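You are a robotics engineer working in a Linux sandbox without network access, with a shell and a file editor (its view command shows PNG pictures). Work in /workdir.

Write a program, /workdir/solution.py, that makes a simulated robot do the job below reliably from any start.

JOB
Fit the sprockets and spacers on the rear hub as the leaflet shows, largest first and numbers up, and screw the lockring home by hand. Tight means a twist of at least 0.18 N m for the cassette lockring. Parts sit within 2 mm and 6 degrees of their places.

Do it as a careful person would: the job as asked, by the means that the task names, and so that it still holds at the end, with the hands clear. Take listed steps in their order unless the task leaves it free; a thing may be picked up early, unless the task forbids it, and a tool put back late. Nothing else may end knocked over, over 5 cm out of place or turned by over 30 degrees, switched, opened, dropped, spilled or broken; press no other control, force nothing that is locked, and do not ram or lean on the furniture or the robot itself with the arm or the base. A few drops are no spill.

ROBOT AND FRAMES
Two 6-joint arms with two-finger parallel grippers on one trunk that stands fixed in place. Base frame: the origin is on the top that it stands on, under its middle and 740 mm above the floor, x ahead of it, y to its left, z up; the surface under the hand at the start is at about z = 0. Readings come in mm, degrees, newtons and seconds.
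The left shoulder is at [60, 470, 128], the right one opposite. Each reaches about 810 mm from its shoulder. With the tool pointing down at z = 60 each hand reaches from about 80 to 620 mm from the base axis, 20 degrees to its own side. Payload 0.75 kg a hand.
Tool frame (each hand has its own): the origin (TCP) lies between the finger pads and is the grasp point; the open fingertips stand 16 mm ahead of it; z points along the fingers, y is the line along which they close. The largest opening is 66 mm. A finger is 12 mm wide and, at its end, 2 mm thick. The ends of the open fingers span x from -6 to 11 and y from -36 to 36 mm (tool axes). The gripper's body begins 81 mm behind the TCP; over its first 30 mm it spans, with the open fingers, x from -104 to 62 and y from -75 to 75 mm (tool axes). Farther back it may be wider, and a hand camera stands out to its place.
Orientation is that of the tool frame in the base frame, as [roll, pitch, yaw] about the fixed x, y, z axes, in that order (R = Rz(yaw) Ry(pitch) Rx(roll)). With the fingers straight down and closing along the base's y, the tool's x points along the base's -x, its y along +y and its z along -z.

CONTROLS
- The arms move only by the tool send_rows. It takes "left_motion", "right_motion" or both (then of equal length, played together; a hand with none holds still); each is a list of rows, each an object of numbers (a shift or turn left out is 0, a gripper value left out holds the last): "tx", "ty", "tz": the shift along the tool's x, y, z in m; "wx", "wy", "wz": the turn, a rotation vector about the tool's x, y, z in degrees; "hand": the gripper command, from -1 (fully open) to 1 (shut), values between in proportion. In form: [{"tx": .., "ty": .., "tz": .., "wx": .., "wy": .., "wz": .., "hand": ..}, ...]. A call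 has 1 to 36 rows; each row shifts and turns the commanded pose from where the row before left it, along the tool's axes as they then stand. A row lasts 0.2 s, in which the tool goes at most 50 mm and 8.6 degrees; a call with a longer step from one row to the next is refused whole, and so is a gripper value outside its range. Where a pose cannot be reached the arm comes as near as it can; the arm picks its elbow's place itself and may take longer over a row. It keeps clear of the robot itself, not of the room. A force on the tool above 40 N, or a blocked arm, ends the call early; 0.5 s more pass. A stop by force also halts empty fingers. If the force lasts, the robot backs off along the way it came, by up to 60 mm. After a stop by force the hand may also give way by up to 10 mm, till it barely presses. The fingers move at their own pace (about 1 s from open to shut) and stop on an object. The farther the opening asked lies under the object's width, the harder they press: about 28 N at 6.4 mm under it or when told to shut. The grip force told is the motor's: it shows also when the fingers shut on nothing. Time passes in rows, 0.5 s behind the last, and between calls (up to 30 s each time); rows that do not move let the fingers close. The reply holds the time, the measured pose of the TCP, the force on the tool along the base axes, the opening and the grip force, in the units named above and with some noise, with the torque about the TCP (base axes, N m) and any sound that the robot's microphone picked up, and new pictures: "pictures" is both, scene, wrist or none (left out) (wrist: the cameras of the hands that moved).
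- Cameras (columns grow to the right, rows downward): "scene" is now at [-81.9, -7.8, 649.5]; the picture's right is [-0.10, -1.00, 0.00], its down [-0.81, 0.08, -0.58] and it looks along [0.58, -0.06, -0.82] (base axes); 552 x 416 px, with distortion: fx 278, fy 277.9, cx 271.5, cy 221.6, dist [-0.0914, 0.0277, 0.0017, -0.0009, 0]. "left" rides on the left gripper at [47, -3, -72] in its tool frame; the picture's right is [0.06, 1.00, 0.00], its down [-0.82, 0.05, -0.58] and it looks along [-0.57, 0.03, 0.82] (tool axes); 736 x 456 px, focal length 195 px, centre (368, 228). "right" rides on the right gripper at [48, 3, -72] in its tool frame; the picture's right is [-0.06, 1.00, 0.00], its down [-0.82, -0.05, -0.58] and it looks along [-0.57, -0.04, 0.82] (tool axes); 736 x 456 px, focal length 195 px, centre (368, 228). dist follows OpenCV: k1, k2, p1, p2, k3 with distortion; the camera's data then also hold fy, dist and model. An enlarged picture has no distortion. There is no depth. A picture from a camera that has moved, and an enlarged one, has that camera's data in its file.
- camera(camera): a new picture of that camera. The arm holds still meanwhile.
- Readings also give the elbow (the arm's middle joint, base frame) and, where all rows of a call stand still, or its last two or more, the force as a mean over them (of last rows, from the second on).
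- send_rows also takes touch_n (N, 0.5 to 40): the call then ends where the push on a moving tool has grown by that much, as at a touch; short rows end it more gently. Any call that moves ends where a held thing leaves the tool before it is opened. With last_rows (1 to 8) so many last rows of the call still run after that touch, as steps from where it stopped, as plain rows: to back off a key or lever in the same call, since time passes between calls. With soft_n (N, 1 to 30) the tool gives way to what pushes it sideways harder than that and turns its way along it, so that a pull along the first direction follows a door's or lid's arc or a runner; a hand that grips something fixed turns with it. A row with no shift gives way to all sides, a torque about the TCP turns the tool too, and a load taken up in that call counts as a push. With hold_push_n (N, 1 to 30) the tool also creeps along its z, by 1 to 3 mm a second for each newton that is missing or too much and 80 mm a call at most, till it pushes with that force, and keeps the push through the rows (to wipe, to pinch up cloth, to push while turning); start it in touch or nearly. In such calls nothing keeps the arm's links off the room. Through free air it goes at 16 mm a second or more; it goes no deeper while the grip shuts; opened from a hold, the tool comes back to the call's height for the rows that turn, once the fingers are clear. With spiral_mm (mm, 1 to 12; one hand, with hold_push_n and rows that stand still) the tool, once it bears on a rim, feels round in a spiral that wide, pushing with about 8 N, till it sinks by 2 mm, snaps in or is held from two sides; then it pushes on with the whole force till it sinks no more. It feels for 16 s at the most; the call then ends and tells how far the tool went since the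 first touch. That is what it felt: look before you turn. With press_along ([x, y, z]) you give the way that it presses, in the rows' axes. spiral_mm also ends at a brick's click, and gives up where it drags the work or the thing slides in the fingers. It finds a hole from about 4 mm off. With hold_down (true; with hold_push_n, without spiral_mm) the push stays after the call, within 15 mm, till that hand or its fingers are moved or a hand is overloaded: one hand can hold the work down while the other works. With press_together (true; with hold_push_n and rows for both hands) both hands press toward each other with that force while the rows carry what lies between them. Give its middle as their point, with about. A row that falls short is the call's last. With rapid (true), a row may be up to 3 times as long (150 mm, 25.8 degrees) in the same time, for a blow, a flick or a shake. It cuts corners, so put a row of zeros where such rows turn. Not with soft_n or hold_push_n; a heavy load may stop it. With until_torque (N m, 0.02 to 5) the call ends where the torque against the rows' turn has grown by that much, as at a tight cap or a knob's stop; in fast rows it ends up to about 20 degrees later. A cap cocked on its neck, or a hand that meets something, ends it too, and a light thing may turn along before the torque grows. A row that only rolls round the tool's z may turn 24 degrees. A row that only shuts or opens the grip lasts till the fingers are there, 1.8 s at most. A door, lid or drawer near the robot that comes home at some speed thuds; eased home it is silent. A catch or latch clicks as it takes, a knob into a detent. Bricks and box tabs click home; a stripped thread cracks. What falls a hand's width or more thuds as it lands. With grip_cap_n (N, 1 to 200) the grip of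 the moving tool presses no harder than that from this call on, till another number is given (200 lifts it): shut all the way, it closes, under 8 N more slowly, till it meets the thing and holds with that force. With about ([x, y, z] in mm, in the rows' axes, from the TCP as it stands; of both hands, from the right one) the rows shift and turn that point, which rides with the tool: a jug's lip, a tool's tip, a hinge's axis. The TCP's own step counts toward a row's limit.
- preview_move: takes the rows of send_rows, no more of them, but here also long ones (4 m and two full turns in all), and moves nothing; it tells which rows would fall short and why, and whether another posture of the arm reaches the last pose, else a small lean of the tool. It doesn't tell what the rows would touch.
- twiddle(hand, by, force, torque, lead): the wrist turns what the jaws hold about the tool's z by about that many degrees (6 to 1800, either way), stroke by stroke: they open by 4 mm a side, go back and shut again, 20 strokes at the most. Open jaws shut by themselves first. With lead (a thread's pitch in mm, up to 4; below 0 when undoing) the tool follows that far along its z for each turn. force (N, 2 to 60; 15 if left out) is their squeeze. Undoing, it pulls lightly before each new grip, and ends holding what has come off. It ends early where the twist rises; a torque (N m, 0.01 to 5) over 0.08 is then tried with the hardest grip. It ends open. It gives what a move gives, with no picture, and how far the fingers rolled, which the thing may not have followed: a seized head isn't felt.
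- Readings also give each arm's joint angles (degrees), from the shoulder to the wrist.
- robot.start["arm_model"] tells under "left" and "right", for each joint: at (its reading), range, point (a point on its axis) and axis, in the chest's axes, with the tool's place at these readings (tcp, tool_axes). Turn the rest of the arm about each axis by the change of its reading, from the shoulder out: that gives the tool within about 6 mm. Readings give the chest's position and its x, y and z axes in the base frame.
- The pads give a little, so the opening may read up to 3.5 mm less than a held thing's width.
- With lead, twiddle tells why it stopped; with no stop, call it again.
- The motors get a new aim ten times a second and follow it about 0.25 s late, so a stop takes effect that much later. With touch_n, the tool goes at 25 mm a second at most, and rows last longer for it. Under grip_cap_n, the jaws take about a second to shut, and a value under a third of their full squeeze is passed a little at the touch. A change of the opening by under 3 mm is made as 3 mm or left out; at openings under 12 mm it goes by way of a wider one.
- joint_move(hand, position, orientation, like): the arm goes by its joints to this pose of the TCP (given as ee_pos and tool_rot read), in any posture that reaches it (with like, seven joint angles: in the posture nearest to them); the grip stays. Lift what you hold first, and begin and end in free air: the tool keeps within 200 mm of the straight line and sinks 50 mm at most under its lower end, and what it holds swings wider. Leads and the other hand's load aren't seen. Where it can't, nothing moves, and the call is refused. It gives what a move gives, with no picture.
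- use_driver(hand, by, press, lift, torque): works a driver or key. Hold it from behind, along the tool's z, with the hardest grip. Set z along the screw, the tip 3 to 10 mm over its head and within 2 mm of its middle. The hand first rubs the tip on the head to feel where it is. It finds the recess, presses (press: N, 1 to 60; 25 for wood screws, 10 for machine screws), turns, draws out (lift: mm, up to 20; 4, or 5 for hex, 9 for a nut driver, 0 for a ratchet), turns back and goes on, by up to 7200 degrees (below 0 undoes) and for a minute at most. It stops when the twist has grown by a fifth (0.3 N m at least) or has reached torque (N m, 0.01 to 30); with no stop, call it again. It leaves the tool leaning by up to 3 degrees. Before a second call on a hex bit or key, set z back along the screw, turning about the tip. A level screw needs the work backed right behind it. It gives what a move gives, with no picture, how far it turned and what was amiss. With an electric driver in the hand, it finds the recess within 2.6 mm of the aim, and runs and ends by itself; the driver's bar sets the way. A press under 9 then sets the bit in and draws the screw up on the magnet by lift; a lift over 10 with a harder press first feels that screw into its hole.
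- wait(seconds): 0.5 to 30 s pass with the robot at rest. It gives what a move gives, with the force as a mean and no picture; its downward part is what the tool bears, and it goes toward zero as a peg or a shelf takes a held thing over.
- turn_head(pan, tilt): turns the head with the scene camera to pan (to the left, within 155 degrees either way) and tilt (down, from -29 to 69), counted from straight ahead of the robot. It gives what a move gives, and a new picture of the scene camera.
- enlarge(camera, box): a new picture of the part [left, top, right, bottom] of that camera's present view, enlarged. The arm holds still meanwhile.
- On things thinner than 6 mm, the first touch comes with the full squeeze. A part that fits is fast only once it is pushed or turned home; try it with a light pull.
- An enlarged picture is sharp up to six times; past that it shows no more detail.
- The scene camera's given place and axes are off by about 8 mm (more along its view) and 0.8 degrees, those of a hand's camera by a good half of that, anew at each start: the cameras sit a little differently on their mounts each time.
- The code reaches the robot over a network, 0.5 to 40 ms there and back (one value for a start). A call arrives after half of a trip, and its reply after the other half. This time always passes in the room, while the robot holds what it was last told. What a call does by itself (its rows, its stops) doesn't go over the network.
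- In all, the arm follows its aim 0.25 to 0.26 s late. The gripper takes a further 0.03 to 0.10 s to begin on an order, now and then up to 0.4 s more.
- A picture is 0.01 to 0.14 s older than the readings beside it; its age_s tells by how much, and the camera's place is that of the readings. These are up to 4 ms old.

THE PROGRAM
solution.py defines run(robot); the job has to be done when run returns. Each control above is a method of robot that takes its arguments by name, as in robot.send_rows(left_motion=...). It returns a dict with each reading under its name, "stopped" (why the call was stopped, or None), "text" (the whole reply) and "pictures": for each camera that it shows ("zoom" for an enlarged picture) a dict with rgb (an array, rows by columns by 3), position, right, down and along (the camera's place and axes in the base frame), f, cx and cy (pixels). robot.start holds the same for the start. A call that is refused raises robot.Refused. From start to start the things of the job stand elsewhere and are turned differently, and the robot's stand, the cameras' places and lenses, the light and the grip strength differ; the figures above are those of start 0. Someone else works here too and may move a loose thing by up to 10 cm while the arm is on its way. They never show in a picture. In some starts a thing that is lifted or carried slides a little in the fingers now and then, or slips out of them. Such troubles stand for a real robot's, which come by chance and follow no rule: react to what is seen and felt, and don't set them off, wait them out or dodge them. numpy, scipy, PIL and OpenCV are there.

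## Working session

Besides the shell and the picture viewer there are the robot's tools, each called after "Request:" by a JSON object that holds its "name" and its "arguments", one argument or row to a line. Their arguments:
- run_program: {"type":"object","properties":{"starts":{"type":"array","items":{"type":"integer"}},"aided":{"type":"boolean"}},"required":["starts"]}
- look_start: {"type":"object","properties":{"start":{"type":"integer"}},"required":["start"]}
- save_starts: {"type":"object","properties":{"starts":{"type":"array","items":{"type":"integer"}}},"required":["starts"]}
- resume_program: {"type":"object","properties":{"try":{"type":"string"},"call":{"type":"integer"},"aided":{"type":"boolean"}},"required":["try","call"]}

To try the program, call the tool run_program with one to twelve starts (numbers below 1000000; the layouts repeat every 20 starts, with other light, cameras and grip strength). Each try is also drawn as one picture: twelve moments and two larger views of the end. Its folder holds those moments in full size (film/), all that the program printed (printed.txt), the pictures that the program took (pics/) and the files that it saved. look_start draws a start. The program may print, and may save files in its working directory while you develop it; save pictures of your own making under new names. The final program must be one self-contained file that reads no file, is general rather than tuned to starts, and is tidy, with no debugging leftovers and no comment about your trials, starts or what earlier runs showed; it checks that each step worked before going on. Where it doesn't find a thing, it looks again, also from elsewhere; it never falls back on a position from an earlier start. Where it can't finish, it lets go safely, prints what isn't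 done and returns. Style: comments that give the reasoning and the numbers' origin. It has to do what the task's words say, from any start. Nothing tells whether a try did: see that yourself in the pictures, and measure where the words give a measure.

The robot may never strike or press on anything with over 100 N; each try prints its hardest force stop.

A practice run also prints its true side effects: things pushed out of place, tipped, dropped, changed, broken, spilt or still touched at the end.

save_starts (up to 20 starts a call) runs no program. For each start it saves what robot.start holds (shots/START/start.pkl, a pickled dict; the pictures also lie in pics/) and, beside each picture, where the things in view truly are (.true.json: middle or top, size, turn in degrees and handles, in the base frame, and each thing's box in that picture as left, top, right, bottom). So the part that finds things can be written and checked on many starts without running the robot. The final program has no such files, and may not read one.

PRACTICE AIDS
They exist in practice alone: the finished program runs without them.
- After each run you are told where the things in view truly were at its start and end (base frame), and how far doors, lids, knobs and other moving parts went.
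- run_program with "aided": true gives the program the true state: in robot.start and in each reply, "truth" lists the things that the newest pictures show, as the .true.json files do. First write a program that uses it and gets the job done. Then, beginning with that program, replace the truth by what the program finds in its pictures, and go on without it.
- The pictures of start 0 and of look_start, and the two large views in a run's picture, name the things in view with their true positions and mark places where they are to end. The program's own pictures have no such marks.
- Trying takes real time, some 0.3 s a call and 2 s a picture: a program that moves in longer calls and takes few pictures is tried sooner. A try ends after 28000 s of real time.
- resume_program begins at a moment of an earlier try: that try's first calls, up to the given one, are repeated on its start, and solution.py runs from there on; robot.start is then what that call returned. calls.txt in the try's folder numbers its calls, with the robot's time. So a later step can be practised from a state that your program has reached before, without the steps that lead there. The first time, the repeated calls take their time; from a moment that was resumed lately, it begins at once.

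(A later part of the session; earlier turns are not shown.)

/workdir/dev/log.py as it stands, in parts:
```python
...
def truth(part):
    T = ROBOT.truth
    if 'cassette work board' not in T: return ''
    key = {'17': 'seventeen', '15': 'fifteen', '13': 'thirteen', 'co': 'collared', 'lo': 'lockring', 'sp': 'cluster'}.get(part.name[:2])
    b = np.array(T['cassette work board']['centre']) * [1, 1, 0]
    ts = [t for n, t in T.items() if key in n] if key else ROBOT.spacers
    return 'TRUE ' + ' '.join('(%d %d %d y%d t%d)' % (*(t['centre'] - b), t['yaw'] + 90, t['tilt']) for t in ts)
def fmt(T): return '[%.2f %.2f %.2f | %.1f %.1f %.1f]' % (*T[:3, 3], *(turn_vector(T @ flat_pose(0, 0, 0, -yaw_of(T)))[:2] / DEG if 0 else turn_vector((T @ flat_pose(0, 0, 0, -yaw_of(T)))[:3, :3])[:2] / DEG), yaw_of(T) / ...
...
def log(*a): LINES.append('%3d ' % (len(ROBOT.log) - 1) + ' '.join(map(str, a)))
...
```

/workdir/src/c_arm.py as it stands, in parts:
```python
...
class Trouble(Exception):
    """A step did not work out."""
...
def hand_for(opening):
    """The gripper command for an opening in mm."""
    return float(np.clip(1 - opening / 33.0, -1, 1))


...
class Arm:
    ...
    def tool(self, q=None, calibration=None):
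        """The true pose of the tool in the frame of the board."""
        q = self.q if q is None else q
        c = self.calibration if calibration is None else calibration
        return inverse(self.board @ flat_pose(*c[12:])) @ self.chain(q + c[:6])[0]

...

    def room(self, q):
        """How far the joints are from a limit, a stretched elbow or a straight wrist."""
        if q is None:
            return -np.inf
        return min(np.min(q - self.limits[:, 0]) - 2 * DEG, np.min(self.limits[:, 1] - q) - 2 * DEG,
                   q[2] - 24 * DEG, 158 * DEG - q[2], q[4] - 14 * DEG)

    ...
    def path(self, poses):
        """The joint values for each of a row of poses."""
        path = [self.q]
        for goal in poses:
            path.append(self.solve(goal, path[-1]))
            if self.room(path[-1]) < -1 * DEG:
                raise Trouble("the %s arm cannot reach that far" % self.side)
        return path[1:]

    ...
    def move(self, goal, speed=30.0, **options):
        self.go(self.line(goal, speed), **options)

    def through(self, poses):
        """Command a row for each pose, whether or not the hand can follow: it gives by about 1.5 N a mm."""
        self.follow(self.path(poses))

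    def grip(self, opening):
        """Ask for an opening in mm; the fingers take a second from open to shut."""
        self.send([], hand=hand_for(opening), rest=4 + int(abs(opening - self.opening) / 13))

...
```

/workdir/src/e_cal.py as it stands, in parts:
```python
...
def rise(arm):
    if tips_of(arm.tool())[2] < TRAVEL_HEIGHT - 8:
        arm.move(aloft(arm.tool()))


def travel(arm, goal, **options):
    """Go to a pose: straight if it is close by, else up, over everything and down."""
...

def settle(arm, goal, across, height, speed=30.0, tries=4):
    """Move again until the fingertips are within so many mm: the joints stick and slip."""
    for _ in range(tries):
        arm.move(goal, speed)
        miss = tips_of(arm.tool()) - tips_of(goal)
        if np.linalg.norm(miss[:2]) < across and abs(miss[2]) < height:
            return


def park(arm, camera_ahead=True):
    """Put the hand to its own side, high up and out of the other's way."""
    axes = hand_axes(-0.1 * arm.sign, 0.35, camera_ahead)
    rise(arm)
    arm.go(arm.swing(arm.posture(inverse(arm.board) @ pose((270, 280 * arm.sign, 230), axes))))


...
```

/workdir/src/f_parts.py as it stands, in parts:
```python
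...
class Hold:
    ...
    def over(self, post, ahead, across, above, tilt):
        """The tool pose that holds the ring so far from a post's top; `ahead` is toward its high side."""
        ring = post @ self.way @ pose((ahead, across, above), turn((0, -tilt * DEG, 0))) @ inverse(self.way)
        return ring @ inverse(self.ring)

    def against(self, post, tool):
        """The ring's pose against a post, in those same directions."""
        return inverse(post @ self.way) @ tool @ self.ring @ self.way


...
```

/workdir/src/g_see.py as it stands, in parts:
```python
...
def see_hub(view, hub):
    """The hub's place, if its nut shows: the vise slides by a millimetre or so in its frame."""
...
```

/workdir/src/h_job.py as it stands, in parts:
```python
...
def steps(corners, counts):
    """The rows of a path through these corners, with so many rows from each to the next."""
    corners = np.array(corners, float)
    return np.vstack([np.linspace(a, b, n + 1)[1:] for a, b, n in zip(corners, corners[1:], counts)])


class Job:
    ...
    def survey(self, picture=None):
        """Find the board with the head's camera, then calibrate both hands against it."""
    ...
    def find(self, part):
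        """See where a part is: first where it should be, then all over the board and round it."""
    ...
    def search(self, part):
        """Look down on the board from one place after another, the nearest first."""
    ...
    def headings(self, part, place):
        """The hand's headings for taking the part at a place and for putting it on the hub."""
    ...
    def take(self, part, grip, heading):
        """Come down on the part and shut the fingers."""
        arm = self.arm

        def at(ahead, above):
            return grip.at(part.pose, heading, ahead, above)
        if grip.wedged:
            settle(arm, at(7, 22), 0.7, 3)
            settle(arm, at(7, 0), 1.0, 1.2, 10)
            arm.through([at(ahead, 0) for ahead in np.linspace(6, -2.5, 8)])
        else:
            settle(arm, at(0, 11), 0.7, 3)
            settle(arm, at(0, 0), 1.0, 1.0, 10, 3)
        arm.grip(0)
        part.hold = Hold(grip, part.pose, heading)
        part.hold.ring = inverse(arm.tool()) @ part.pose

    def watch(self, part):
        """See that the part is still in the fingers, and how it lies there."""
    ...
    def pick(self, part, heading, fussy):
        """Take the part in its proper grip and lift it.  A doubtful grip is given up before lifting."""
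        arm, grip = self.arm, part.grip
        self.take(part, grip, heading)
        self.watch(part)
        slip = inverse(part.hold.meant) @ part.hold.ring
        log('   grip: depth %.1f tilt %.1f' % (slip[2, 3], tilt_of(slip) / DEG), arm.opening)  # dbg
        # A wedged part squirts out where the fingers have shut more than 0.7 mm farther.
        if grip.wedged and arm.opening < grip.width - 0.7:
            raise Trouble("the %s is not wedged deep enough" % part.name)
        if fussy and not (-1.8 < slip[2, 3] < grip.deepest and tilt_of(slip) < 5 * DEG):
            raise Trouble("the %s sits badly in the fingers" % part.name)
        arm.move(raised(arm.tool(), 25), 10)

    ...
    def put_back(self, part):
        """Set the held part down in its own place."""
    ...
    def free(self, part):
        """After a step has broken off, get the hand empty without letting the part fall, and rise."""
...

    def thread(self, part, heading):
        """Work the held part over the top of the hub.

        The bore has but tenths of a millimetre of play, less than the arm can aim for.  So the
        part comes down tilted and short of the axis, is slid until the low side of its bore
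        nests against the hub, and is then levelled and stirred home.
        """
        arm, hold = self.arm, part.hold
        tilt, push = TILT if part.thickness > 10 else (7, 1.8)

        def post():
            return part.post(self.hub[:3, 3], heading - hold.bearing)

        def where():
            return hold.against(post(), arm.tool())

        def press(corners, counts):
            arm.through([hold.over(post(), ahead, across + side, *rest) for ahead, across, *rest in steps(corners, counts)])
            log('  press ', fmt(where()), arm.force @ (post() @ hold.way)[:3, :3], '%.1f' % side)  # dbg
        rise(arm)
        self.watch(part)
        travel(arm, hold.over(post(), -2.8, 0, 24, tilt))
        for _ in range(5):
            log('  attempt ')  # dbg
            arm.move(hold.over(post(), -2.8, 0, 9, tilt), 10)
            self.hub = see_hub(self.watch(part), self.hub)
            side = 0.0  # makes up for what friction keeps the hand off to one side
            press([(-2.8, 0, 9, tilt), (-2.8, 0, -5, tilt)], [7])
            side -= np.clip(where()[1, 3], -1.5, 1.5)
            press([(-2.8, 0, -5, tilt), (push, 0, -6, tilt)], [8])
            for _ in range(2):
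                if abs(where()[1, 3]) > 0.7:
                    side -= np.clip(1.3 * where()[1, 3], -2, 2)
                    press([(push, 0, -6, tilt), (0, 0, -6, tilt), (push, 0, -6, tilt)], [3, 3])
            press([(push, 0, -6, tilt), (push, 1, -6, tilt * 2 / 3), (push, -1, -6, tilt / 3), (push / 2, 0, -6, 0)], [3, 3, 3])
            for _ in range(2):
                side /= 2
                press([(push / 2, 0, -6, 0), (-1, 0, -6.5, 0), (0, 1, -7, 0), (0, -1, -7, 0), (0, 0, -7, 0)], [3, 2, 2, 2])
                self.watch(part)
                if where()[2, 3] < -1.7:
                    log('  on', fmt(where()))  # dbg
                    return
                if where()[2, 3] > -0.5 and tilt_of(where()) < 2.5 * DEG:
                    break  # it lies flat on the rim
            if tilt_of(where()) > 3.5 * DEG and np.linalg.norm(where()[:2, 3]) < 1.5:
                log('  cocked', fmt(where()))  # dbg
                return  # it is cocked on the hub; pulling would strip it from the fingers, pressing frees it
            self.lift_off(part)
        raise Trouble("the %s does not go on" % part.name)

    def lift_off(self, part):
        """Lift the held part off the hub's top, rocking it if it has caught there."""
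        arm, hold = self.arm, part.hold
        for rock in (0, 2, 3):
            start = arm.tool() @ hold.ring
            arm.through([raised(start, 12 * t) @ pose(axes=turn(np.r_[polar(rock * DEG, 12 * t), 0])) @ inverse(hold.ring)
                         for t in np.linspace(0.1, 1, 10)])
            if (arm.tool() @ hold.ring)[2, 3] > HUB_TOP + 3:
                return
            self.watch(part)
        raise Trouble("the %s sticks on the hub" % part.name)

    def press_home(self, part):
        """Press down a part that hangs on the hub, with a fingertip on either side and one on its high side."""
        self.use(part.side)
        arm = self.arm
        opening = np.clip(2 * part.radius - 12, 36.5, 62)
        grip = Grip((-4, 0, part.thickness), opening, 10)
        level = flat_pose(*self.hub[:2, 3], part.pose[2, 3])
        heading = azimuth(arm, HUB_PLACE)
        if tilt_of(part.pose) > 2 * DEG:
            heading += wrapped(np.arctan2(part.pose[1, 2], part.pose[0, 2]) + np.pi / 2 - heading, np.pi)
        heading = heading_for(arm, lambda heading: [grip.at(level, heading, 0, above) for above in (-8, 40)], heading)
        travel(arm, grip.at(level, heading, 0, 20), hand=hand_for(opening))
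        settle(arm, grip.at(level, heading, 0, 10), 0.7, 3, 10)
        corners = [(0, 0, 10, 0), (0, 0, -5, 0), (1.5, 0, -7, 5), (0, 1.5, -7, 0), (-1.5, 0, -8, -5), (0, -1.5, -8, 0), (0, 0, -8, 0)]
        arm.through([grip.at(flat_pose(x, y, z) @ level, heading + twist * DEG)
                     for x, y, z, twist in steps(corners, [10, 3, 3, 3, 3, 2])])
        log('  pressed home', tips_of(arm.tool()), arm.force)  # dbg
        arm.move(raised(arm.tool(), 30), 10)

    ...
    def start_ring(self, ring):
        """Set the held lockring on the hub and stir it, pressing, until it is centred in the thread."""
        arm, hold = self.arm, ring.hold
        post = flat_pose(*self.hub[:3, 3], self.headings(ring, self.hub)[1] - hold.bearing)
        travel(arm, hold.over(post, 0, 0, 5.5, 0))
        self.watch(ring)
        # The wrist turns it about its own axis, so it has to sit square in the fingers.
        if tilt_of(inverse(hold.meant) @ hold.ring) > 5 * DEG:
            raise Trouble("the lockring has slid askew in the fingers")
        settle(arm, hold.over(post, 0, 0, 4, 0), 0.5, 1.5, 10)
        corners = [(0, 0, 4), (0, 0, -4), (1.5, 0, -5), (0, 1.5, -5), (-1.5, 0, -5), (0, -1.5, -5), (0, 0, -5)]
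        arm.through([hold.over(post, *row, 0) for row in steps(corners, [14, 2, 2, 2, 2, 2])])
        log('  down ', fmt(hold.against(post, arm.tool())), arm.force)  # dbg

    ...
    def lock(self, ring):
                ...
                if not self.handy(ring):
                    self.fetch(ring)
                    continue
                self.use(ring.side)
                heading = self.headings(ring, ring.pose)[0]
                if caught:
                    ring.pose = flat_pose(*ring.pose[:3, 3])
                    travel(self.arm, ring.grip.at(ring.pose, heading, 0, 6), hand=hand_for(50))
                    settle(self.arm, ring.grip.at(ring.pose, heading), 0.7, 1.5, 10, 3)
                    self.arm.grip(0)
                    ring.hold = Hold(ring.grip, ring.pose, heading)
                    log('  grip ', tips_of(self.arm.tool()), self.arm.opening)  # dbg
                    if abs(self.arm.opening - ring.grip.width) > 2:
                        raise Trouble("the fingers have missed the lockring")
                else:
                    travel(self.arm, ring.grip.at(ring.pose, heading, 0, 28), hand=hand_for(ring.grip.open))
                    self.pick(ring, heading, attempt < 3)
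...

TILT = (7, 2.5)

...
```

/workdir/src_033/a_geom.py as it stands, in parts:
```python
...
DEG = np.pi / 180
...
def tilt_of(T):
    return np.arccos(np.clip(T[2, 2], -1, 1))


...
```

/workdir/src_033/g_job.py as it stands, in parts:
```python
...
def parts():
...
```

Request:
{"name": "run_program", "arguments": {
  "starts": [23,26],
  "aided": true
}}

```text
start 23: the program ran to its end; ended at 456 s after 253 calls; force stops 0; side effects: none; picture: runs/036_start23/film.png
truly, at the start (base frame, mm): sprocket cluster middle [285.0, 195.0, 54.0], turned -90.0 degrees; spacer ring middle [160.0, 245.0, 50.0], turned -90.0 degrees; seventeen-tooth sprocket middle [300.0, -195.0, 49.0], turned -90.0 degrees; spacer ring middle [160.0, 177.0, 50.0], turned -90.0 degrees; fifteen-tooth sprocket middle [175.0, -95.0, 49.0], turned -90.0 degrees; spacer ring middle [160.0, 109.0, 50.0], turned -90.0 degrees; thirteen-tooth sprocket middle [295.0, -90.0, 49.0], turned -90.0 degrees; collared sprocket middle [175.0, -190.0, 51.0], turned -90.0 degrees; cassette lockring middle [158.0, 20.0, 37.0], turned -90.0 degrees; rear hub middle [270.0, 20.0, 92.0], turned -90.0 degrees; cassette leaflet middle [532.0, 59.0, 133.0], turned -91.0 degrees; cassette work board middle [240.0, 20.0, 26.0], turned -90.0 degrees
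truly, at the end (base frame, mm): sprocket cluster middle [285.0, 195.0, 54.0], turned -90.0 degrees; spacer ring middle [160.0, 245.0, 50.0], turned -90.0 degrees; seventeen-tooth sprocket middle [300.0, -195.0, 49.0], turned -90.0 degrees; spacer ring middle [160.0, 177.0, 50.0], turned -90.0 degrees; fifteen-tooth sprocket middle [175.0, -95.0, 49.0], turned -90.0 degrees; spacer ring middle [160.0, 109.0, 50.0], turned -90.0 degrees; thirteen-tooth sprocket middle [295.0, -90.0, 49.0], turned -90.0 degrees; collared sprocket middle [175.0, -190.0, 51.0], turned -90.0 degrees; cassette lockring middle [158.0, 20.0, 37.0], turned -90.0 degrees; rear hub middle [270.0, 20.0, 92.0], turned -90.0 degrees; cassette work board middle [240.0, 20.0, 26.0], turned -90.0 degrees; cassette leaflet middle [532.0, 59.0, 133.0], turned -91.0 degrees; spares tin middle [560.0, -465.0, 28.0], turned -96.0 degrees; abrasives box middle [560.0, 505.0, 35.0], turned -86.0 degrees
253 DONE

start 26: the program ran to its end; ended at 193 s after 111 calls; force stops 0; side effects: none; picture: runs/036_start26/film.png
truly, at the start (base frame, mm): sprocket cluster middle [385.0, 245.0, 54.0], turned -90.0 degrees; spacer ring middle [260.0, 295.0, 50.0], turned -90.0 degrees; seventeen-tooth sprocket middle [400.0, -145.0, 49.0], turned -90.0 degrees; spacer ring middle [260.0, 227.0, 50.0], turned -90.0 degrees; fifteen-tooth sprocket middle [275.0, -45.0, 49.0], turned -90.0 degrees; spacer ring middle [260.0, 159.0, 50.0], turned -90.0 degrees; thirteen-tooth sprocket middle [395.0, -40.0, 49.0], turned -90.0 degrees; collared sprocket middle [275.0, -140.0, 51.0], turned -90.0 degrees; cassette lockring middle [258.0, 70.0, 37.0], turned -90.0 degrees; rear hub middle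 [370.0, 70.0, 92.0], turned -90.0 degrees; cassette work board middle [340.0, 70.0, 26.0], turned -90.0 degrees; cassette leaflet middle [639.0, 178.0, 133.0], turned -91.0 degrees
truly, at the end (base frame, mm): sprocket cluster middle [385.0, 245.0, 54.0], turned -90.0 degrees; spacer ring middle [260.0, 295.0, 50.0], turned -90.0 degrees; seventeen-tooth sprocket middle [400.0, -145.0, 49.0], turned -90.0 degrees; spacer ring middle [260.0, 227.0, 50.0], turned -90.0 degrees; fifteen-tooth sprocket middle [275.0, -45.0, 49.0], turned -90.0 degrees; spacer ring middle [260.0, 159.0, 50.0], turned -90.0 degrees; thirteen-tooth sprocket middle [395.0, -40.0, 49.0], turned -90.0 degrees; collared sprocket middle [275.0, -140.0, 51.0], turned -90.0 degrees; cassette lockring middle [258.0, 70.0, 37.0], turned -90.0 degrees; rear hub middle [371.0, 71.0, 92.0], turned -90.0 degrees; cassette work board middle [340.0, 70.0, 26.0], turned -90.0 degrees; cassette leaflet middle [639.0, 178.0, 133.0], turned -91.0 degrees
111 FAILED the left arm was stopped: stopped in row 4 (left hand): the arm was blocked (hand on something outside); the commanded pose is now the measured one
```

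```bash
cd /workdir; cat runs/036_start23/lines.txt runs/036_start26/lines.txt | cut -c5- | sort -s -k3,6 | tr -s ' '
```

```text
DONE
l 160 (10, 0.28, 2, 0) 1.3,0.9 0.6,-1.0 | 0.4,2.3 0.5,0.2 | [ 0.11 0.75 -0.08]
l 300 (10, 0.28, 2, 0) 1.0,-0.1 0.7,-0.7 1.0,-0.7 1.1,-0.4 1.3,-0.1 1.5,0.0 | 1.9,0.2 0.7,-0.6 | [ 0.21 0.45 -0.57]
l 380 (10, 0.28, 2, 0) 0.8,1.2 1.0,-0.1 1.0,-0.3 0.7,-1.1 0.1,-0.8 | 0.4,3.3 0.9,-1.4 0.6,-1.1 0.5,0.6 | [ 0.55 -0.43 1.03]
r 160 (10, 0.28, 2, 0) 1.2,-1.3 1.4,0.2 0.6,1.5 | 0.6,0.7 | [-0.46 0.12 0.4 ]
r 300 (10, 0.28, 2, 0) 1.5,-1.1 0.4,0.7 | 0.1,-0.4 | [ 0.03 -0.09 -0.66]
r 380 (10, 0.28, 2, 0) 0.9,-0.7 0.6,-1.2 | 0.9,0.2 | [-0.47 0.68 -0.27]
l 160 (10, 0.28, 2, 0) 1.2,0.9 0.7,-0.8 | 0.5,-0.2 | [-0.22 0.55 -0.49]
l 300 (10, 0.28, 2, 0) 0.9,-0.4 0.7,-0.3 0.2,-0.7 | 0.8,0.5 | [ 0.41 -0.56 0.33]
l 160 (2, 0.4, 3, 0) 1.0,0.3 0.7,0.0 | 0.5,-0.4 | [-0.26 -0.22 -0.69]
l 300 (2, 0.4, 3, 0) 1.4,0.9 1.1,-0.2 0.6,0.3 | 0.9,0.7 0.9,-1.2 0.5,-0.1 | [ 0.41 -0.41 0.11]
l 380 (2, 0.4, 3, 0) 0.2,0.1 | 0.6,1.0 0.8,-1.1 0.7,-0.7 | [ 0.68 0.09 -0.47]
r 160 (2, 0.4, 3, 0) 0.7,-0.9 0.7,-1.4 | 1.6,0.5 1.5,0.2 1.1,0.2 0.8,-0.1 | [-0.79 0.21 0.03]
r 300 (2, 0.4, 3, 0) 1.4,-0.7 0.8,-0.3 1.4,0.2 1.0,-1.2 1.4,0.5 1.3,2.8 | 0.2,-2.0 0.6,-0.3 | [-0.16 -0.43 -0.1 ]
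r 380 (2, 0.4, 3, 0) 1.8,-1.4 1.5,1.2 1.7,-2.7 0.3,-0.8 | 0.9,2.3 1.2,2.1 0.8,-0.8 1.0,-2.4 1.6,1.2 1.1,-1.8 | [-0.8 -0.9 -1.69]
l 160 (2, 0.4, 3, 0) 1.2,0.0 0.8,-0.3 0.5,0.2 | 1.5,-0.5 0.9,-1.5 0.4,0.7 0.8,1.0 0.1,0.6 | [-0.03 -0.33 0.83]
l 300 (2, 0.4, 3, 0) 1.0,-1.4 1.1,-0.2 0.7,0.5 1.2,0.6 0.4,0.3 | 1.0,-0.5 | [ 0.02 -1.3 -1.44]
l 160 (4, 0.28, 2, 0) 2.3,0.3 1.2,0.6 0.5,0.1 | 0.9,0.2 | [-0.12 -0.63 -0.1 ]
l 300 (4, 0.28, 2, 0) 1.5,-0.6 1.1,-0.8 0.1,1.4 | 1.0,0.3 0.1,-0.1 | [-0.21 0.1 -0.3 ]
l 380 (4, 0.28, 2, 0) 1.3,1.2 0.2,-1.2 | 0.5,1.2 0.8,-0.3 | [-0.88 0.35 -0.79]
r 160 (4, 0.28, 2, 0) 1.2,-0.5 0.1,1.8 | 0.3,-0.1 | [ 0.2 -0.14 -0.3 ]
r 300 (4, 0.28, 2, 0) 0.4,0.2 | 0.5,0.0 | [-0.62 -0.04 -0.27]
r 380 (4, 0.28, 2, 0) 0.4,0.9 | 0.6,0.2 | [-0.62 -0.33 -0.18]
l 160 (4, 0.28, 2, 0) 1.0,-0.1 0.6,-0.5 | 0.5,-0.2 | [-0.18 0.69 -0.49]
l 300 (4, 0.28, 2, 0) 2.1,0.6 1.4,0.3 0.9,-0.1 1.0,-1.6 1.3,0.1 0.0,1.1 | 1.1,-0.7 0.7,-2.0 0.5,1.2 0.8,0.8 0.7,-0.6 | [-0.26 0.21 -0.48]
l 160 (4, 0.4, 3, 0) 1.4,0.2 0.8,-0.9 0.6,-1.5 | 0.8,0.8 0.9,-0.7 | [ 0.51 0.98 -0.86]
l 300 (4, 0.4, 3, 0) 2.5,-2.1 1.2,1.2 0.9,1.1 0.5,0.3 | 0.1,-1.3 0.9,-1.0 0.8,-0.2 | [-0.78 0.05 0.1 ]
l 380 (4, 0.4, 3, 0) 1.0,-0.5 0.4,-1.3 | 0.4,0.6 | [-0.41 0.44 0.13]
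r 160 (4, 0.4, 3, 0) 1.0,-0.0 0.5,0.2 | 0.9,1.2 0.5,-0.5 | [-0.36 -0.15 -0.76]
r 300 (4, 0.4, 3, 0) 0.3,-2.2 | 1.3,-0.1 1.2,-1.0 0.4,0.6 | [-0.5 -0.19 0.63]
r 380 (4, 0.4, 3, 0) 1.0,1.2 1.0,-0.7 1.0,-1.1 0.8,0.2 0.9,-0.1 0.5,-0.5 | 1.2,1.4 0.3,-0.5 | [-0.21 0.18 -0.78]
l 160 (4, 0.4, 3, 0) 0.8,-1.1 1.3,-1.2 0.7,0.1 1.0,0.4 0.5,0.9 | 0.7,-0.2 | [-0.69 0.08 -0.51]
l 300 (4, 0.4, 3, 0) 0.8,0.3 0.7,-0.3 | 0.4,1.5 0.4,0.4 | [-0.43 0.35 0.12]
l 160 (4, 0.4, 3, 0.25) 0.8,3.9 0.1,-0.8 | 0.6,2.2 1.0,0.2 0.6,-0.9 1.0,-1.0 0.5,0.5 | [-0.5 0.08 0.81]
l 300 (4, 0.4, 3, 0.25) 0.6,5.7 0.7,0.4 | 0.6,2.7 0.8,-0.4 | [-0.14 -0.58 -0.78]
l 380 (4, 0.4, 3, 0.25) 1.2,5.1 0.7,1.1 0.5,1.0 | 0.5,3.9 0.8,-0.4 | [ 0.61 0.32 -0.78]
r 160 (4, 0.4, 3, 0.25) 1.0,4.5 0.3,0.7 | 0.9,2.6 0.3,-0.8 0.4,-1.2 0.5,1.2 1.5,0.8 0.8,-1.5 | [ 0.49 -0.84 -1.63]
r 300 (4, 0.4, 3, 0.25) 2.2,4.2 2.3,1.3 1.1,1.3 0.4,0.1 | 1.1,3.3 0.9,0.0 | [-0.41 -1.06 -0.29]
r 380 (4, 0.4, 3, 0.25) 0.5,5.0 0.5,2.0 | 0.7,3.4 0.2,-0.4 | [ 0.11 -0.33 -0.77]
l 160 (4, 0.4, 3, 0.25) 0.8,5.2 0.8,1.4 0.7,-1.2 1.4,-1.4 1.2,-0.3 0.7,1.3 | 0.5,2.5 1.0,1.2 0.4,0.3 | [-0.29 0.45 0.01]
l 300 (4, 0.4, 3, 0.25) 2.4,3.6 0.7,0.7 0.6,-0.6 | 1.3,3.4 1.1,0.7 0.3,-1.9 1.0,1.1 0.9,1.5 1.2,-0.1 | [-0.16 1.41 -0.38]
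FAILED the left arm was stopped: stopped in row 4 (left hand): the arm was blocked (hand on something outside); the commanded pose is now the measured one
```

```bash
cd /workdir && cat > dev/att.py <<'E'
import sys,glob,re
for d in sorted(sum([glob.glob(f'/workdir/runs/{r}*') for r in sys.argv[2:]],[])):
    T=open(d+'/lines.txt').read()
    for b in T.split('== ')[1:]:
        name=b.split('\n')[0].split('TRUE')[0].strip()
        if not re.search(sys.argv[1],name): continue
        for a in b.split(' attempt ')[1:]:
            P=re.findall(r'press +\[(\S+) (\S+) (\S+) \| (\S+) (\S+) (\S+)\]',a)
            print(d[14:].replace('start',''),name[:3],' | '.join('%.1f %.1f %.1f'%tuple(map(float,p[:3])) for p in P),'ON' if ' on [' in a else 'cocked' if 'cocked' in a else '--')
E
python3 dev/att.py '^1|^co' 033 035 | sort -s -k2,2;  python3 dev/att.py 'clus' 033 035
```

```text
033_20 11  -2.4 0.2 -0.1 | -0.4 -0.0 -0.8 | -0.8 0.1 -0.9 | -0.8 0.1 -0.9 | -0.7 0.3 -0.2 --
033_20 11  -2.4 0.3 -0.7 | -1.4 0.4 -0.7 | -0.1 0.5 -3.1 | -0.0 0.5 0.4 | -0.5 1.8 0.8 --
033_20 11  -2.9 0.2 -0.6 | -0.1 0.3 -2.3 | -0.5 0.1 -1.6 | -0.6 0.3 -0.4 --
033_20 11  -3.3 -0.2 -0.3 | -1.2 0.3 -0.3 | -0.2 0.4 -1.7 | -0.1 0.6 -3.1 ON
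033_21 11  -1.9 0.2 0.8 | 0.2 0.2 -1.2 | 0.3 0.2 -1.3 | 0.1 0.1 -2.6 ON
033_27 11  -1.3 0.1 0.4 | -0.4 0.4 0.2 | -0.6 0.4 -0.3 | -0.6 0.5 -0.3 | -0.2 0.2 -0.8 --
033_27 11  -1.8 -0.2 0.5 | 0.9 0.2 -1.2 | 0.8 0.3 -1.7 | 0.8 0.4 -1.6 ON
033_20 13  -1.7 0.0 -1.0 | -1.4 0.3 -0.9 | -1.0 0.3 -1.2 | -0.9 0.2 -1.2 | -1.0 0.4 -0.3 --
033_20 13  -2.0 -0.1 -1.2 | -1.0 0.1 -0.7 | 0.5 0.2 -4.1 | 0.1 0.2 -3.6 ON
033_21 13  -1.6 0.0 0.2 | 0.4 0.6 -4.1 | 0.3 0.4 -4.5 | -0.1 0.4 -4.4 ON
033_27 13  -0.9 0.1 0.1 | 0.6 0.5 -3.3 | 0.6 0.4 -3.5 | 0.6 0.4 -3.5 ON
035_26 13- -2.6 1.4 1.5 | -1.4 0.6 0.2 | -0.7 0.6 -0.0 | -0.6 0.6 -0.1 | -0.5 0.8 0.1 cocked
035_30 13- -1.7 -0.0 0.3 | 0.5 -0.1 -3.8 | 0.5 -0.2 -4.3 | -0.1 -0.1 -4.1 ON
033_20 15  -1.8 -0.1 -0.8 | -1.4 0.2 -0.7 | -1.1 0.5 -1.1 | -1.4 0.5 -0.8 | -0.2 0.4 -4.9 ON
033_21 15  -0.4 0.5 -0.5 | -0.0 0.5 -4.6 | 0.2 0.5 -4.1 | 0.2 0.6 -4.5 ON
033_27 15  -1.3 0.0 -0.3 | 0.5 0.2 -5.6 | 0.5 0.4 -8.2 | 0.3 0.4 -8.0 ON
033_35 15  -1.8 0.0 -0.1 | -1.1 0.3 0.1 | -0.6 0.4 -0.2 | -0.6 0.6 -0.2 | -0.2 0.9 0.8 --
033_35 15  -1.8 -0.1 -0.2 | -0.9 -0.0 0.2 | 0.2 0.3 -2.7 | -0.3 0.1 -5.9 ON
035_26 15- -2.2 0.2 0.8 | -1.2 0.4 0.3 | 0.4 0.3 -0.5 | -0.2 0.4 -6.0 ON
035_30 15- -1.7 0.3 0.3 | 0.5 0.4 -7.4 | -0.5 0.2 -6.2 | 0.1 0.1 -6.7 ON
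033_20 17  -0.3 0.5 -1.3 | 0.5 0.3 -7.3 | 0.4 0.4 -5.2 | 0.3 0.4 -5.2 ON
033_21 17  -2.2 -0.1 0.2 | 0.5 0.4 -2.3 | 0.4 0.2 -2.2 | -0.2 0.1 -2.5 ON
033_27 17  -1.2 -0.1 -0.2 | -0.5 0.5 -0.7 | 0.9 1.5 -0.0 | 0.7 1.5 0.0 --
033_27 17  -3.4 0.2 0.0 | 1.0 0.2 -3.9 | 0.4 0.3 -4.8 | 0.5 0.3 -4.8 ON
033_35 17  -1.1 0.5 -0.5 | -0.1 1.0 -0.6 | 0.1 1.0 -0.6 | 0.3 0.9 -0.4 | 0.5 -0.1 -5.6 | 0.1 0.1 -6.3 ON
035_26 17- -1.8 0.2 0.2 | 0.2 0.8 -4.0 | 0.3 0.1 -6.3 | 0.3 -0.0 -4.3 | 0.5 0.0 -4.5 ON
035_30 17- -2.0 1.6 0.8 | -0.6 2.2 0.9 | 0.2 2.4 0.7 | -0.2 0.4 0.8 | -0.3 -0.7 1.1 | 0.1 -0.5 0.7 | 0.2 -0.1 -4.6 ON
035_30 col -2.0 0.1 0.8 | 0.6 0.3 -2.7 | 0.1 0.2 -2.6 | -0.4 -0.0 -2.8 ON
033_20 clu -1.3 0.5 -0.1 | -0.2 0.9 -0.4 | -0.0 0.8 -0.4 | 1.6 -0.0 -2.9 | 1.7 -0.3 -4.2 | 1.8 -0.7 -5.4 ON
033_21 clu -0.8 0.4 -1.0 | 0.5 -0.2 -1.2 | -0.1 -0.8 -1.0 | 0.4 -0.7 -5.5 ON
033_23 clu -0.2 0.5 -0.7 | 0.7 0.2 -0.9 | -0.1 0.1 -1.3 | -0.0 0.1 -1.4 | -1.3 -0.1 -0.2 --
033_26 clu -1.6 -0.2 -0.8 | 0.4 0.2 -3.2 | -0.7 -0.0 -3.9 | 0.2 -0.6 -6.2 ON
033_27 clu -1.7 -1.0 0.4 | -0.8 -1.0 0.3 | -0.5 -0.9 0.2 | -0.4 -0.9 0.3 | 1.8 -1.3 0.9 | 1.7 -1.3 0.8 --
033_27 clu -1.7 -0.1 1.2 | 0.0 0.8 -0.2 | 0.7 0.2 -0.5 | 1.7 0.1 -4.3 | 1.4 -0.1 -4.5 ON
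033_30 clu -1.1 0.5 -0.6 | 0.8 0.3 -6.6 | 0.7 0.4 -8.4 | 0.6 0.3 -8.4 ON
033_31 clu -0.7 0.4 -0.3 | 0.3 0.2 -1.2 | -0.6 0.1 -1.4 | 0.3 0.2 -5.6 ON
033_35 clu -1.5 0.1 -0.5 | -1.0 0.1 -0.6 | 0.5 -0.6 -3.6 | -0.0 0.2 -4.9 ON
035_23 spr -2.6 -0.5 0.2 | -1.9 -0.2 0.4 | -0.3 -0.1 1.3 | -0.4 -0.4 1.3 --
035_23 spr -3.7 -0.4 0.1 | -1.3 -0.4 0.2 | -0.8 -0.3 0.8 | -1.4 -1.4 1.1 --
035_23 spr -2.8 -0.6 0.0 | -2.0 -0.5 0.1 | -1.3 0.1 1.3 | -1.4 -0.5 1.1 --
035_23 spr -3.3 -0.7 0.1 | -2.4 -0.4 0.1 | -1.0 -0.1 0.7 | -1.4 -0.8 0.8 --
035_23 spr -3.2 -0.8 -0.1 | -2.2 -0.3 0.0 | -1.5 -0.3 1.0 | -1.8 -1.0 0.9 --
035_23 spr -2.5 -0.9 0.4 | -1.0 -0.3 0.2 | -0.0 -0.4 -3.9 | 0.3 -0.3 -2.4 ON
035_26 spr -1.7 -0.2 -0.3 | -1.0 -0.2 -0.7 | 1.0 -0.2 -4.6 | 1.1 -0.2 -4.8 ON
035_30 spr -3.6 0.5 -0.3 | -3.3 0.4 -0.3 | -0.5 0.0 0.4 | -0.7 -0.4 0.2 --
035_30 spr -3.0 -0.9 -1.0 | -1.3 -0.4 -0.9 | -0.6 -0.1 -0.2 | -0.9 -0.5 -0.3 --
035_30 spr -3.2 -1.3 -0.3 | -0.9 0.1 -0.7 | 0.5 0.1 -6.2 | 0.6 0.1 -6.2 ON
```

```bash
cd /workdir && python3 - <<'E'
p='src/h_job.py'; s=open(p).read()
a=s.index('    def thread(self, part, heading):'); b=s.index('    def lift_off(self, part):')
s=s[:a]+'''    def thread(self, part, heading):
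        """Work the held part over the top of the hub.

        The bore has but tenths of a millimetre of play, less than the arm can aim for.  So the
        part comes down tilted and short of the axis, and is slid on until the low side of its
        bore nests against the hub and it sinks.
        """
        arm, hold = self.arm, part.hold
        ready = (-2.8, 0, 9, 7)
        command = ready

        def post():
            return part.post(self.hub[:3, 3], heading - hold.bearing)

        def where():
            return hold.against(post(), arm.tool())

        def press(corners, counts):
            nonlocal command
            arm.through([hold.over(post(), *row) for row in steps([command] + corners, counts)])
            command = corners[-1]
            log('  press ', fmt(where()), np.array(command))  # dbg
            return where()[:3, 3]
        rise(arm)
        self.watch(part)
        travel(arm, hold.over(post(), -2.8, 0, 24, 7))
        for _ in range(6):
            log('  attempt ')  # dbg
            command = ready
            arm.move(hold.over(post(), *ready), 5)
            self.hub = see_hub(self.watch(part), self.hub)
            x, y, z = press([(-2.8, 0, -DEPTH, 7)], [7])
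            # Friction holds the part 2 to 4 mm behind the command, so each push makes up for the last.
            ahead, across = -0.8, 0.0
            for tilt in (7, 6, 4.5, 3, 1.5):
                if z < -2.5 or x > 1.5:
                    break
                ahead = min(ahead + max(0.6 - x, 0.8), 6.5)
                across = np.clip(across - 1.2 * (y - np.clip(y, -0.4, 0.4)), -3, 3)
                x, y, z = press([(ahead, across, -DEPTH, tilt)], [6 if tilt == 7 else 4])
            for stir in (1, 2.5):
                press([(x + 1, y, -6, 0), (x, y + stir, -6.5, 0), (x - stir, y, -7, 0), (x, y - stir, -7, 0), (x, y, -7, 0)],
                      [4, 3, 3, 3, 2])
                self.watch(part)
                if where()[2, 3] < -1.7:
                    log('  on', fmt(where()))  # dbg
                    return
            if part.thickness > 10 and tilt_of(where()) > 3.5 * DEG and np.linalg.norm(where()[:2, 3]) < 1.5:
                log('  cocked', fmt(where()))  # dbg
                return  # it is cocked on the hub; pulling would strip it from the fingers, pressing frees it
            self.lift_off(part)
        raise Trouble("the %s does not go on" % part.name)

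'''+s[b:]
s=s.replace("TILT = (7, 2.5)","DEPTH = 5")
s=s.replace('''            settle(arm, at(7, 22), 0.7, 3)
            settle(arm, at(7, 0), 1.0, 1.2, 10)''','''            settle(arm, at(7, 22), 1.0, 3)
            settle(arm, at(7, 0), 1.2, 1.2)''')
s=s.replace('''            settle(arm, at(0, 11), 0.7, 3)
            settle(arm, at(0, 0), 1.0, 1.0, 10, 3)''','''            settle(arm, at(0, 11), 1.0, 3)
            settle(arm, at(0, 0), 1.2, 1.0)''')
s=s.replace("settle(arm, grip.at(level, heading, 0, 10), 0.7, 3, 10)","settle(arm, grip.at(level, heading, 0, 10), 0.7, 3)")
s=s.replace("settle(arm, hold.over(post, 0, 0, 4, 0), 0.5, 1.5, 10)","settle(arm, hold.over(post, 0, 0, 4, 0), 0.5, 1.5)")
s=s.replace("settle(self.arm, ring.grip.at(ring.pose, heading), 0.7, 1.5, 10, 3)","settle(self.arm, ring.grip.at(ring.pose, heading), 1.0, 1.5)")
s=s.replace("if fussy and not (-1.8 < slip[2, 3] < grip.deepest and tilt_of(slip) < 5 * DEG):","if fussy and not grip.wedged and not (-1.8 < slip[2, 3] < grip.deepest and tilt_of(slip) < 5 * DEG):")
open(p,'w').write(s)
p='src/e_cal.py'; s=open(p).read()
s=s.replace('''def settle(arm, goal, across, height, speed=30.0, tries=4):
    """Move again until the fingertips are within so many mm: the joints stick and slip."""
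    for _ in range(tries):
        arm.move(goal, speed)''','''def settle(arm, goal, across, height):
    """Move slowly, and again, until the fingertips are within so many mm: the joints stick and slip."""
    for _ in range(5):
        arm.move(goal, 4)''')
open(p,'w').write(s)
p='src/c_arm.py'; s=open(p).read()
s=s.replace("            if self.room(path[-1]) < -1 * DEG:","            if self.room(path[-1], 0.3) < 0:")
s=s.replace('''    def room(self, q):
        """How far the joints are from a limit, a stretched elbow or a straight wrist."""''','''    def room(self, q, caution=1.0):
        """How far the joints are from a limit, a stretched elbow or a straight wrist."""''')
s=s.replace('''        return min(np.min(q - self.limits[:, 0]) - 2 * DEG, np.min(self.limits[:, 1] - q) - 2 * DEG,
                   q[2] - 24 * DEG, 158 * DEG - q[2], q[4] - 14 * DEG)''','''        margins = np.array([np.min(q - self.limits[:, 0]), np.min(self.limits[:, 1] - q), q[2], np.pi - q[2], q[4]])
        return np.min(margins - caution * np.array([2, 2, 24, 22, 14]) * DEG)''')
open(p,'w').write(s)
E
cat > dev/x18.py <<'E'
def experiment(robot):
    global DEPTH
    job = Job(robot); job.survey(robot.start["pictures"]["scene"])
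    for k in (0, 6, 7):
        part = job.parts[k]; log('== ', part.name)
        try:
            job.find(part)
            first, second = job.headings(part, part.pose)
            travel(job.arm, part.grip.at(part.pose, first, 0, 28), hand=hand_for(part.grip.open))
            job.pick(part, first, False)
            for n in range(6):
                DEPTH = (5, 3.5)[n % 2]
                job.thread(part, second); job.lift_off(part)
            job.put_back(part)
            job.find(part); log(truth(part))
        except Trouble as t:
            log('TROUBLE', t, truth(part)); job.free(part); break
    park(job.arm)
E
./build.sh x18
```

```text
(no output)
```

Request:
{"name": "run_program", "arguments": {
  "starts": [23,20,26],
  "aided": true
}}

```text
start 23: the program ran to its end; ended at 579 s after 335 calls; force stops 0; side effects: none; picture: runs/037_start23/film.png
truly, at the start (base frame, mm): sprocket cluster middle [285.0, 195.0, 54.0], turned -90.0 degrees; spacer ring middle [160.0, 245.0, 50.0], turned -90.0 degrees; seventeen-tooth sprocket middle [300.0, -195.0, 49.0], turned -90.0 degrees; spacer ring middle [160.0, 177.0, 50.0], turned -90.0 degrees; fifteen-tooth sprocket middle [175.0, -95.0, 49.0], turned -90.0 degrees; spacer ring middle [160.0, 109.0, 50.0], turned -90.0 degrees; thirteen-tooth sprocket middle [295.0, -90.0, 49.0], turned -90.0 degrees; collared sprocket middle [175.0, -190.0, 51.0], turned -90.0 degrees; cassette lockring middle [158.0, 20.0, 37.0], turned -90.0 degrees; rear hub middle [270.0, 20.0, 92.0], turned -90.0 degrees; cassette leaflet middle [532.0, 59.0, 133.0], turned -91.0 degrees; cassette work board middle [240.0, 20.0, 26.0], turned -90.0 degrees
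truly, at the end (base frame, mm): sprocket cluster middle [285.0, 197.0, 54.0], turned -90.0 degrees; spacer ring middle [160.0, 246.0, 50.0], turned -90.0 degrees; seventeen-tooth sprocket middle [300.0, -194.0, 49.0], turned -90.0 degrees; spacer ring middle [160.0, 178.0, 50.0], turned -90.0 degrees; fifteen-tooth sprocket middle [175.0, -94.0, 49.0], turned -90.0 degrees; spacer ring middle [160.0, 110.0, 50.0], turned -90.0 degrees; thirteen-tooth sprocket middle [297.0, -89.0, 49.0], turned -90.0 degrees; collared sprocket middle [176.0, -188.0, 51.0], turned -90.0 degrees; cassette lockring middle [158.0, 21.0, 37.0], turned -90.0 degrees; rear hub middle [270.0, 22.0, 92.0], turned -90.0 degrees; cassette work board middle [240.0, 21.0, 26.0], turned -90.0 degrees; cassette leaflet middle [532.0, 59.0, 133.0], turned -91.0 degrees; spares tin middle [560.0, -465.0, 28.0], turned -96.0 degrees; abrasives box middle [560.0, 505.0, 35.0], turned -86.0 degrees
335 DONE

start 20: the program ran to its end; ended at 432 s after 248 calls; force stops 0; side effects: cs is still touched; picture: runs/037_start20/film.png
truly, at the start (base frame, mm): sprocket cluster middle [385.0, 195.0, 54.0], turned -90.0 degrees; spacer ring middle [260.0, 245.0, 50.0], turned -90.0 degrees; seventeen-tooth sprocket middle [400.0, -195.0, 49.0], turned -90.0 degrees; spacer ring middle [260.0, 177.0, 50.0], turned -90.0 degrees; fifteen-tooth sprocket middle [275.0, -95.0, 49.0], turned -90.0 degrees; spacer ring middle [260.0, 109.0, 50.0], turned -90.0 degrees; thirteen-tooth sprocket middle [395.0, -90.0, 49.0], turned -90.0 degrees; collared sprocket middle [275.0, -190.0, 51.0], turned -90.0 degrees; cassette lockring middle [258.0, 20.0, 37.0], turned -90.0 degrees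; rear hub middle [370.0, 20.0, 92.0], turned -90.0 degrees; cassette work board middle [340.0, 20.0, 26.0], turned -90.0 degrees; cassette leaflet middle [609.0, 77.0, 133.0], turned -84.0 degrees
truly, at the end (base frame, mm): sprocket cluster middle [384.0, 191.0, 56.0], turned -89.0 degrees; spacer ring middle [260.0, 245.0, 50.0], turned -90.0 degrees; seventeen-tooth sprocket middle [400.0, -194.0, 49.0], turned -90.0 degrees; spacer ring middle [260.0, 177.0, 50.0], turned -90.0 degrees; fifteen-tooth sprocket middle [275.0, -95.0, 49.0], turned -90.0 degrees; spacer ring middle [260.0, 109.0, 50.0], turned -90.0 degrees; thirteen-tooth sprocket middle [392.0, -90.0, 69.0], turned -90.0 degrees; collared sprocket middle [275.0, -190.0, 51.0], turned -90.0 degrees; cassette lockring middle [258.0, 20.0, 37.0], turned -90.0 degrees; rear hub middle [370.0, 21.0, 92.0], turned -90.0 degrees; cassette work board middle [340.0, 20.0, 26.0], turned -90.0 degrees; cassette leaflet middle [609.0, 77.0, 133.0], turned -84.0 degrees
247 w) for row in steps(corners, [8, 8, 4])])
    ~~~~~~~~~~~^^^^^^^^^^^^^^^^^^^^^^^^^^^^^^^^^^^^^^^^^^^^^^^^^^^^^^^^^^^^^^
  File "solution.py", line 546, in through
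    self.follow(self.path(poses))
    ~~~~~~~~~~~^^^^^^^^^^^^^^^^^^
  File "solution.py", line 510, in follow
    stopped = self.send(aims, **options)
  File "solution.py", line 494, in send
    self.take(self.robot.send_rows(**{self.side + "_motion": rows[first:first + 36]}, **options))
              ~~~~~~~~~~~~~~~~~~~~^^^^^^^^^^^^^^^^^^^^^^^^^^^^^^^^^^^^^^^^^^^^^^^^^^^^^^^^^^^^^^
  File "solution.py", line 1581, in f
    r = getattr(s.r, name)(**k); s.add(name, k, r); return r
    return self._answer()
           ~~~~~~~~~~~~^^
Refused: row 1 steps farther than a row can; nothing moved

start 26: the program ran to its end; ended at 424 s after 242 calls; force stops 0; side effects: cs is still touched; cs does not stay where it was left; picture: runs/037_start26/film.png
truly, at the start (base frame, mm): sprocket cluster middle [385.0, 245.0, 54.0], turned -90.0 degrees; spacer ring middle [260.0, 295.0, 50.0], turned -90.0 degrees; seventeen-tooth sprocket middle [400.0, -145.0, 49.0], turned -90.0 degrees; spacer ring middle [260.0, 227.0, 50.0], turned -90.0 degrees; fifteen-tooth sprocket middle [275.0, -45.0, 49.0], turned -90.0 degrees; spacer ring middle [260.0, 159.0, 50.0], turned -90.0 degrees; thirteen-tooth sprocket middle [395.0, -40.0, 49.0], turned -90.0 degrees; collared sprocket middle [275.0, -140.0, 51.0], turned -90.0 degrees; cassette lockring middle [258.0, 70.0, 37.0], turned -90.0 degrees; rear hub middle [370.0, 70.0, 92.0], turned -90.0 degrees; cassette work board middle [340.0, 70.0, 26.0], turned -90.0 degrees; cassette leaflet middle [639.0, 178.0, 133.0], turned -91.0 degrees
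truly, at the end (base frame, mm): sprocket cluster middle [386.0, 246.0, 54.0], turned -90.0 degrees; spacer ring middle [260.0, 296.0, 50.0], turned -90.0 degrees; seventeen-tooth sprocket middle [400.0, -144.0, 49.0], turned -90.0 degrees; spacer ring middle [260.0, 228.0, 50.0], turned -90.0 degrees; fifteen-tooth sprocket middle [275.0, -44.0, 49.0], turned -90.0 degrees; spacer ring middle [260.0, 160.0, 50.0], turned -90.0 degrees; thirteen-tooth sprocket middle [391.0, -41.0, 74.0], turned -88.0 degrees; collared sprocket middle [275.0, -139.0, 51.0], turned -90.0 degrees; cassette lockring middle [258.0, 71.0, 37.0], turned -90.0 degrees; rear hub middle [369.0, 70.0, 92.0], turned -90.0 degrees; cassette work board middle [340.0, 71.0, 26.0], turned -90.0 degrees; cassette leaflet middle [639.0, 178.0, 133.0], turned -91.0 degrees
241 w) for row in steps(corners, [8, 8, 4])])
    ~~~~~~~~~~~^^^^^^^^^^^^^^^^^^^^^^^^^^^^^^^^^^^^^^^^^^^^^^^^^^^^^^^^^^^^^^
  File "solution.py", line 546, in through
    self.follow(self.path(poses))
    ~~~~~~~~~~~^^^^^^^^^^^^^^^^^^
  File "solution.py", line 510, in follow
    stopped = self.send(aims, **options)
  File "solution.py", line 494, in send
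    self.take(self.robot.send_rows(**{self.side + "_motion": rows[first:first + 36]}, **options))
              ~~~~~~~~~~~~~~~~~~~~^^^^^^^^^^^^^^^^^^^^^^^^^^^^^^^^^^^^^^^^^^^^^^^^^^^^^^^^^^^^^^
  File "solution.py", line 1581, in f
    r = getattr(s.r, name)(**k); s.add(name, k, r); return r
    return self._answer()
           ~~~~~~~~~~~~^^
Refused: row 1 steps farther than a row can; nothing moved
```

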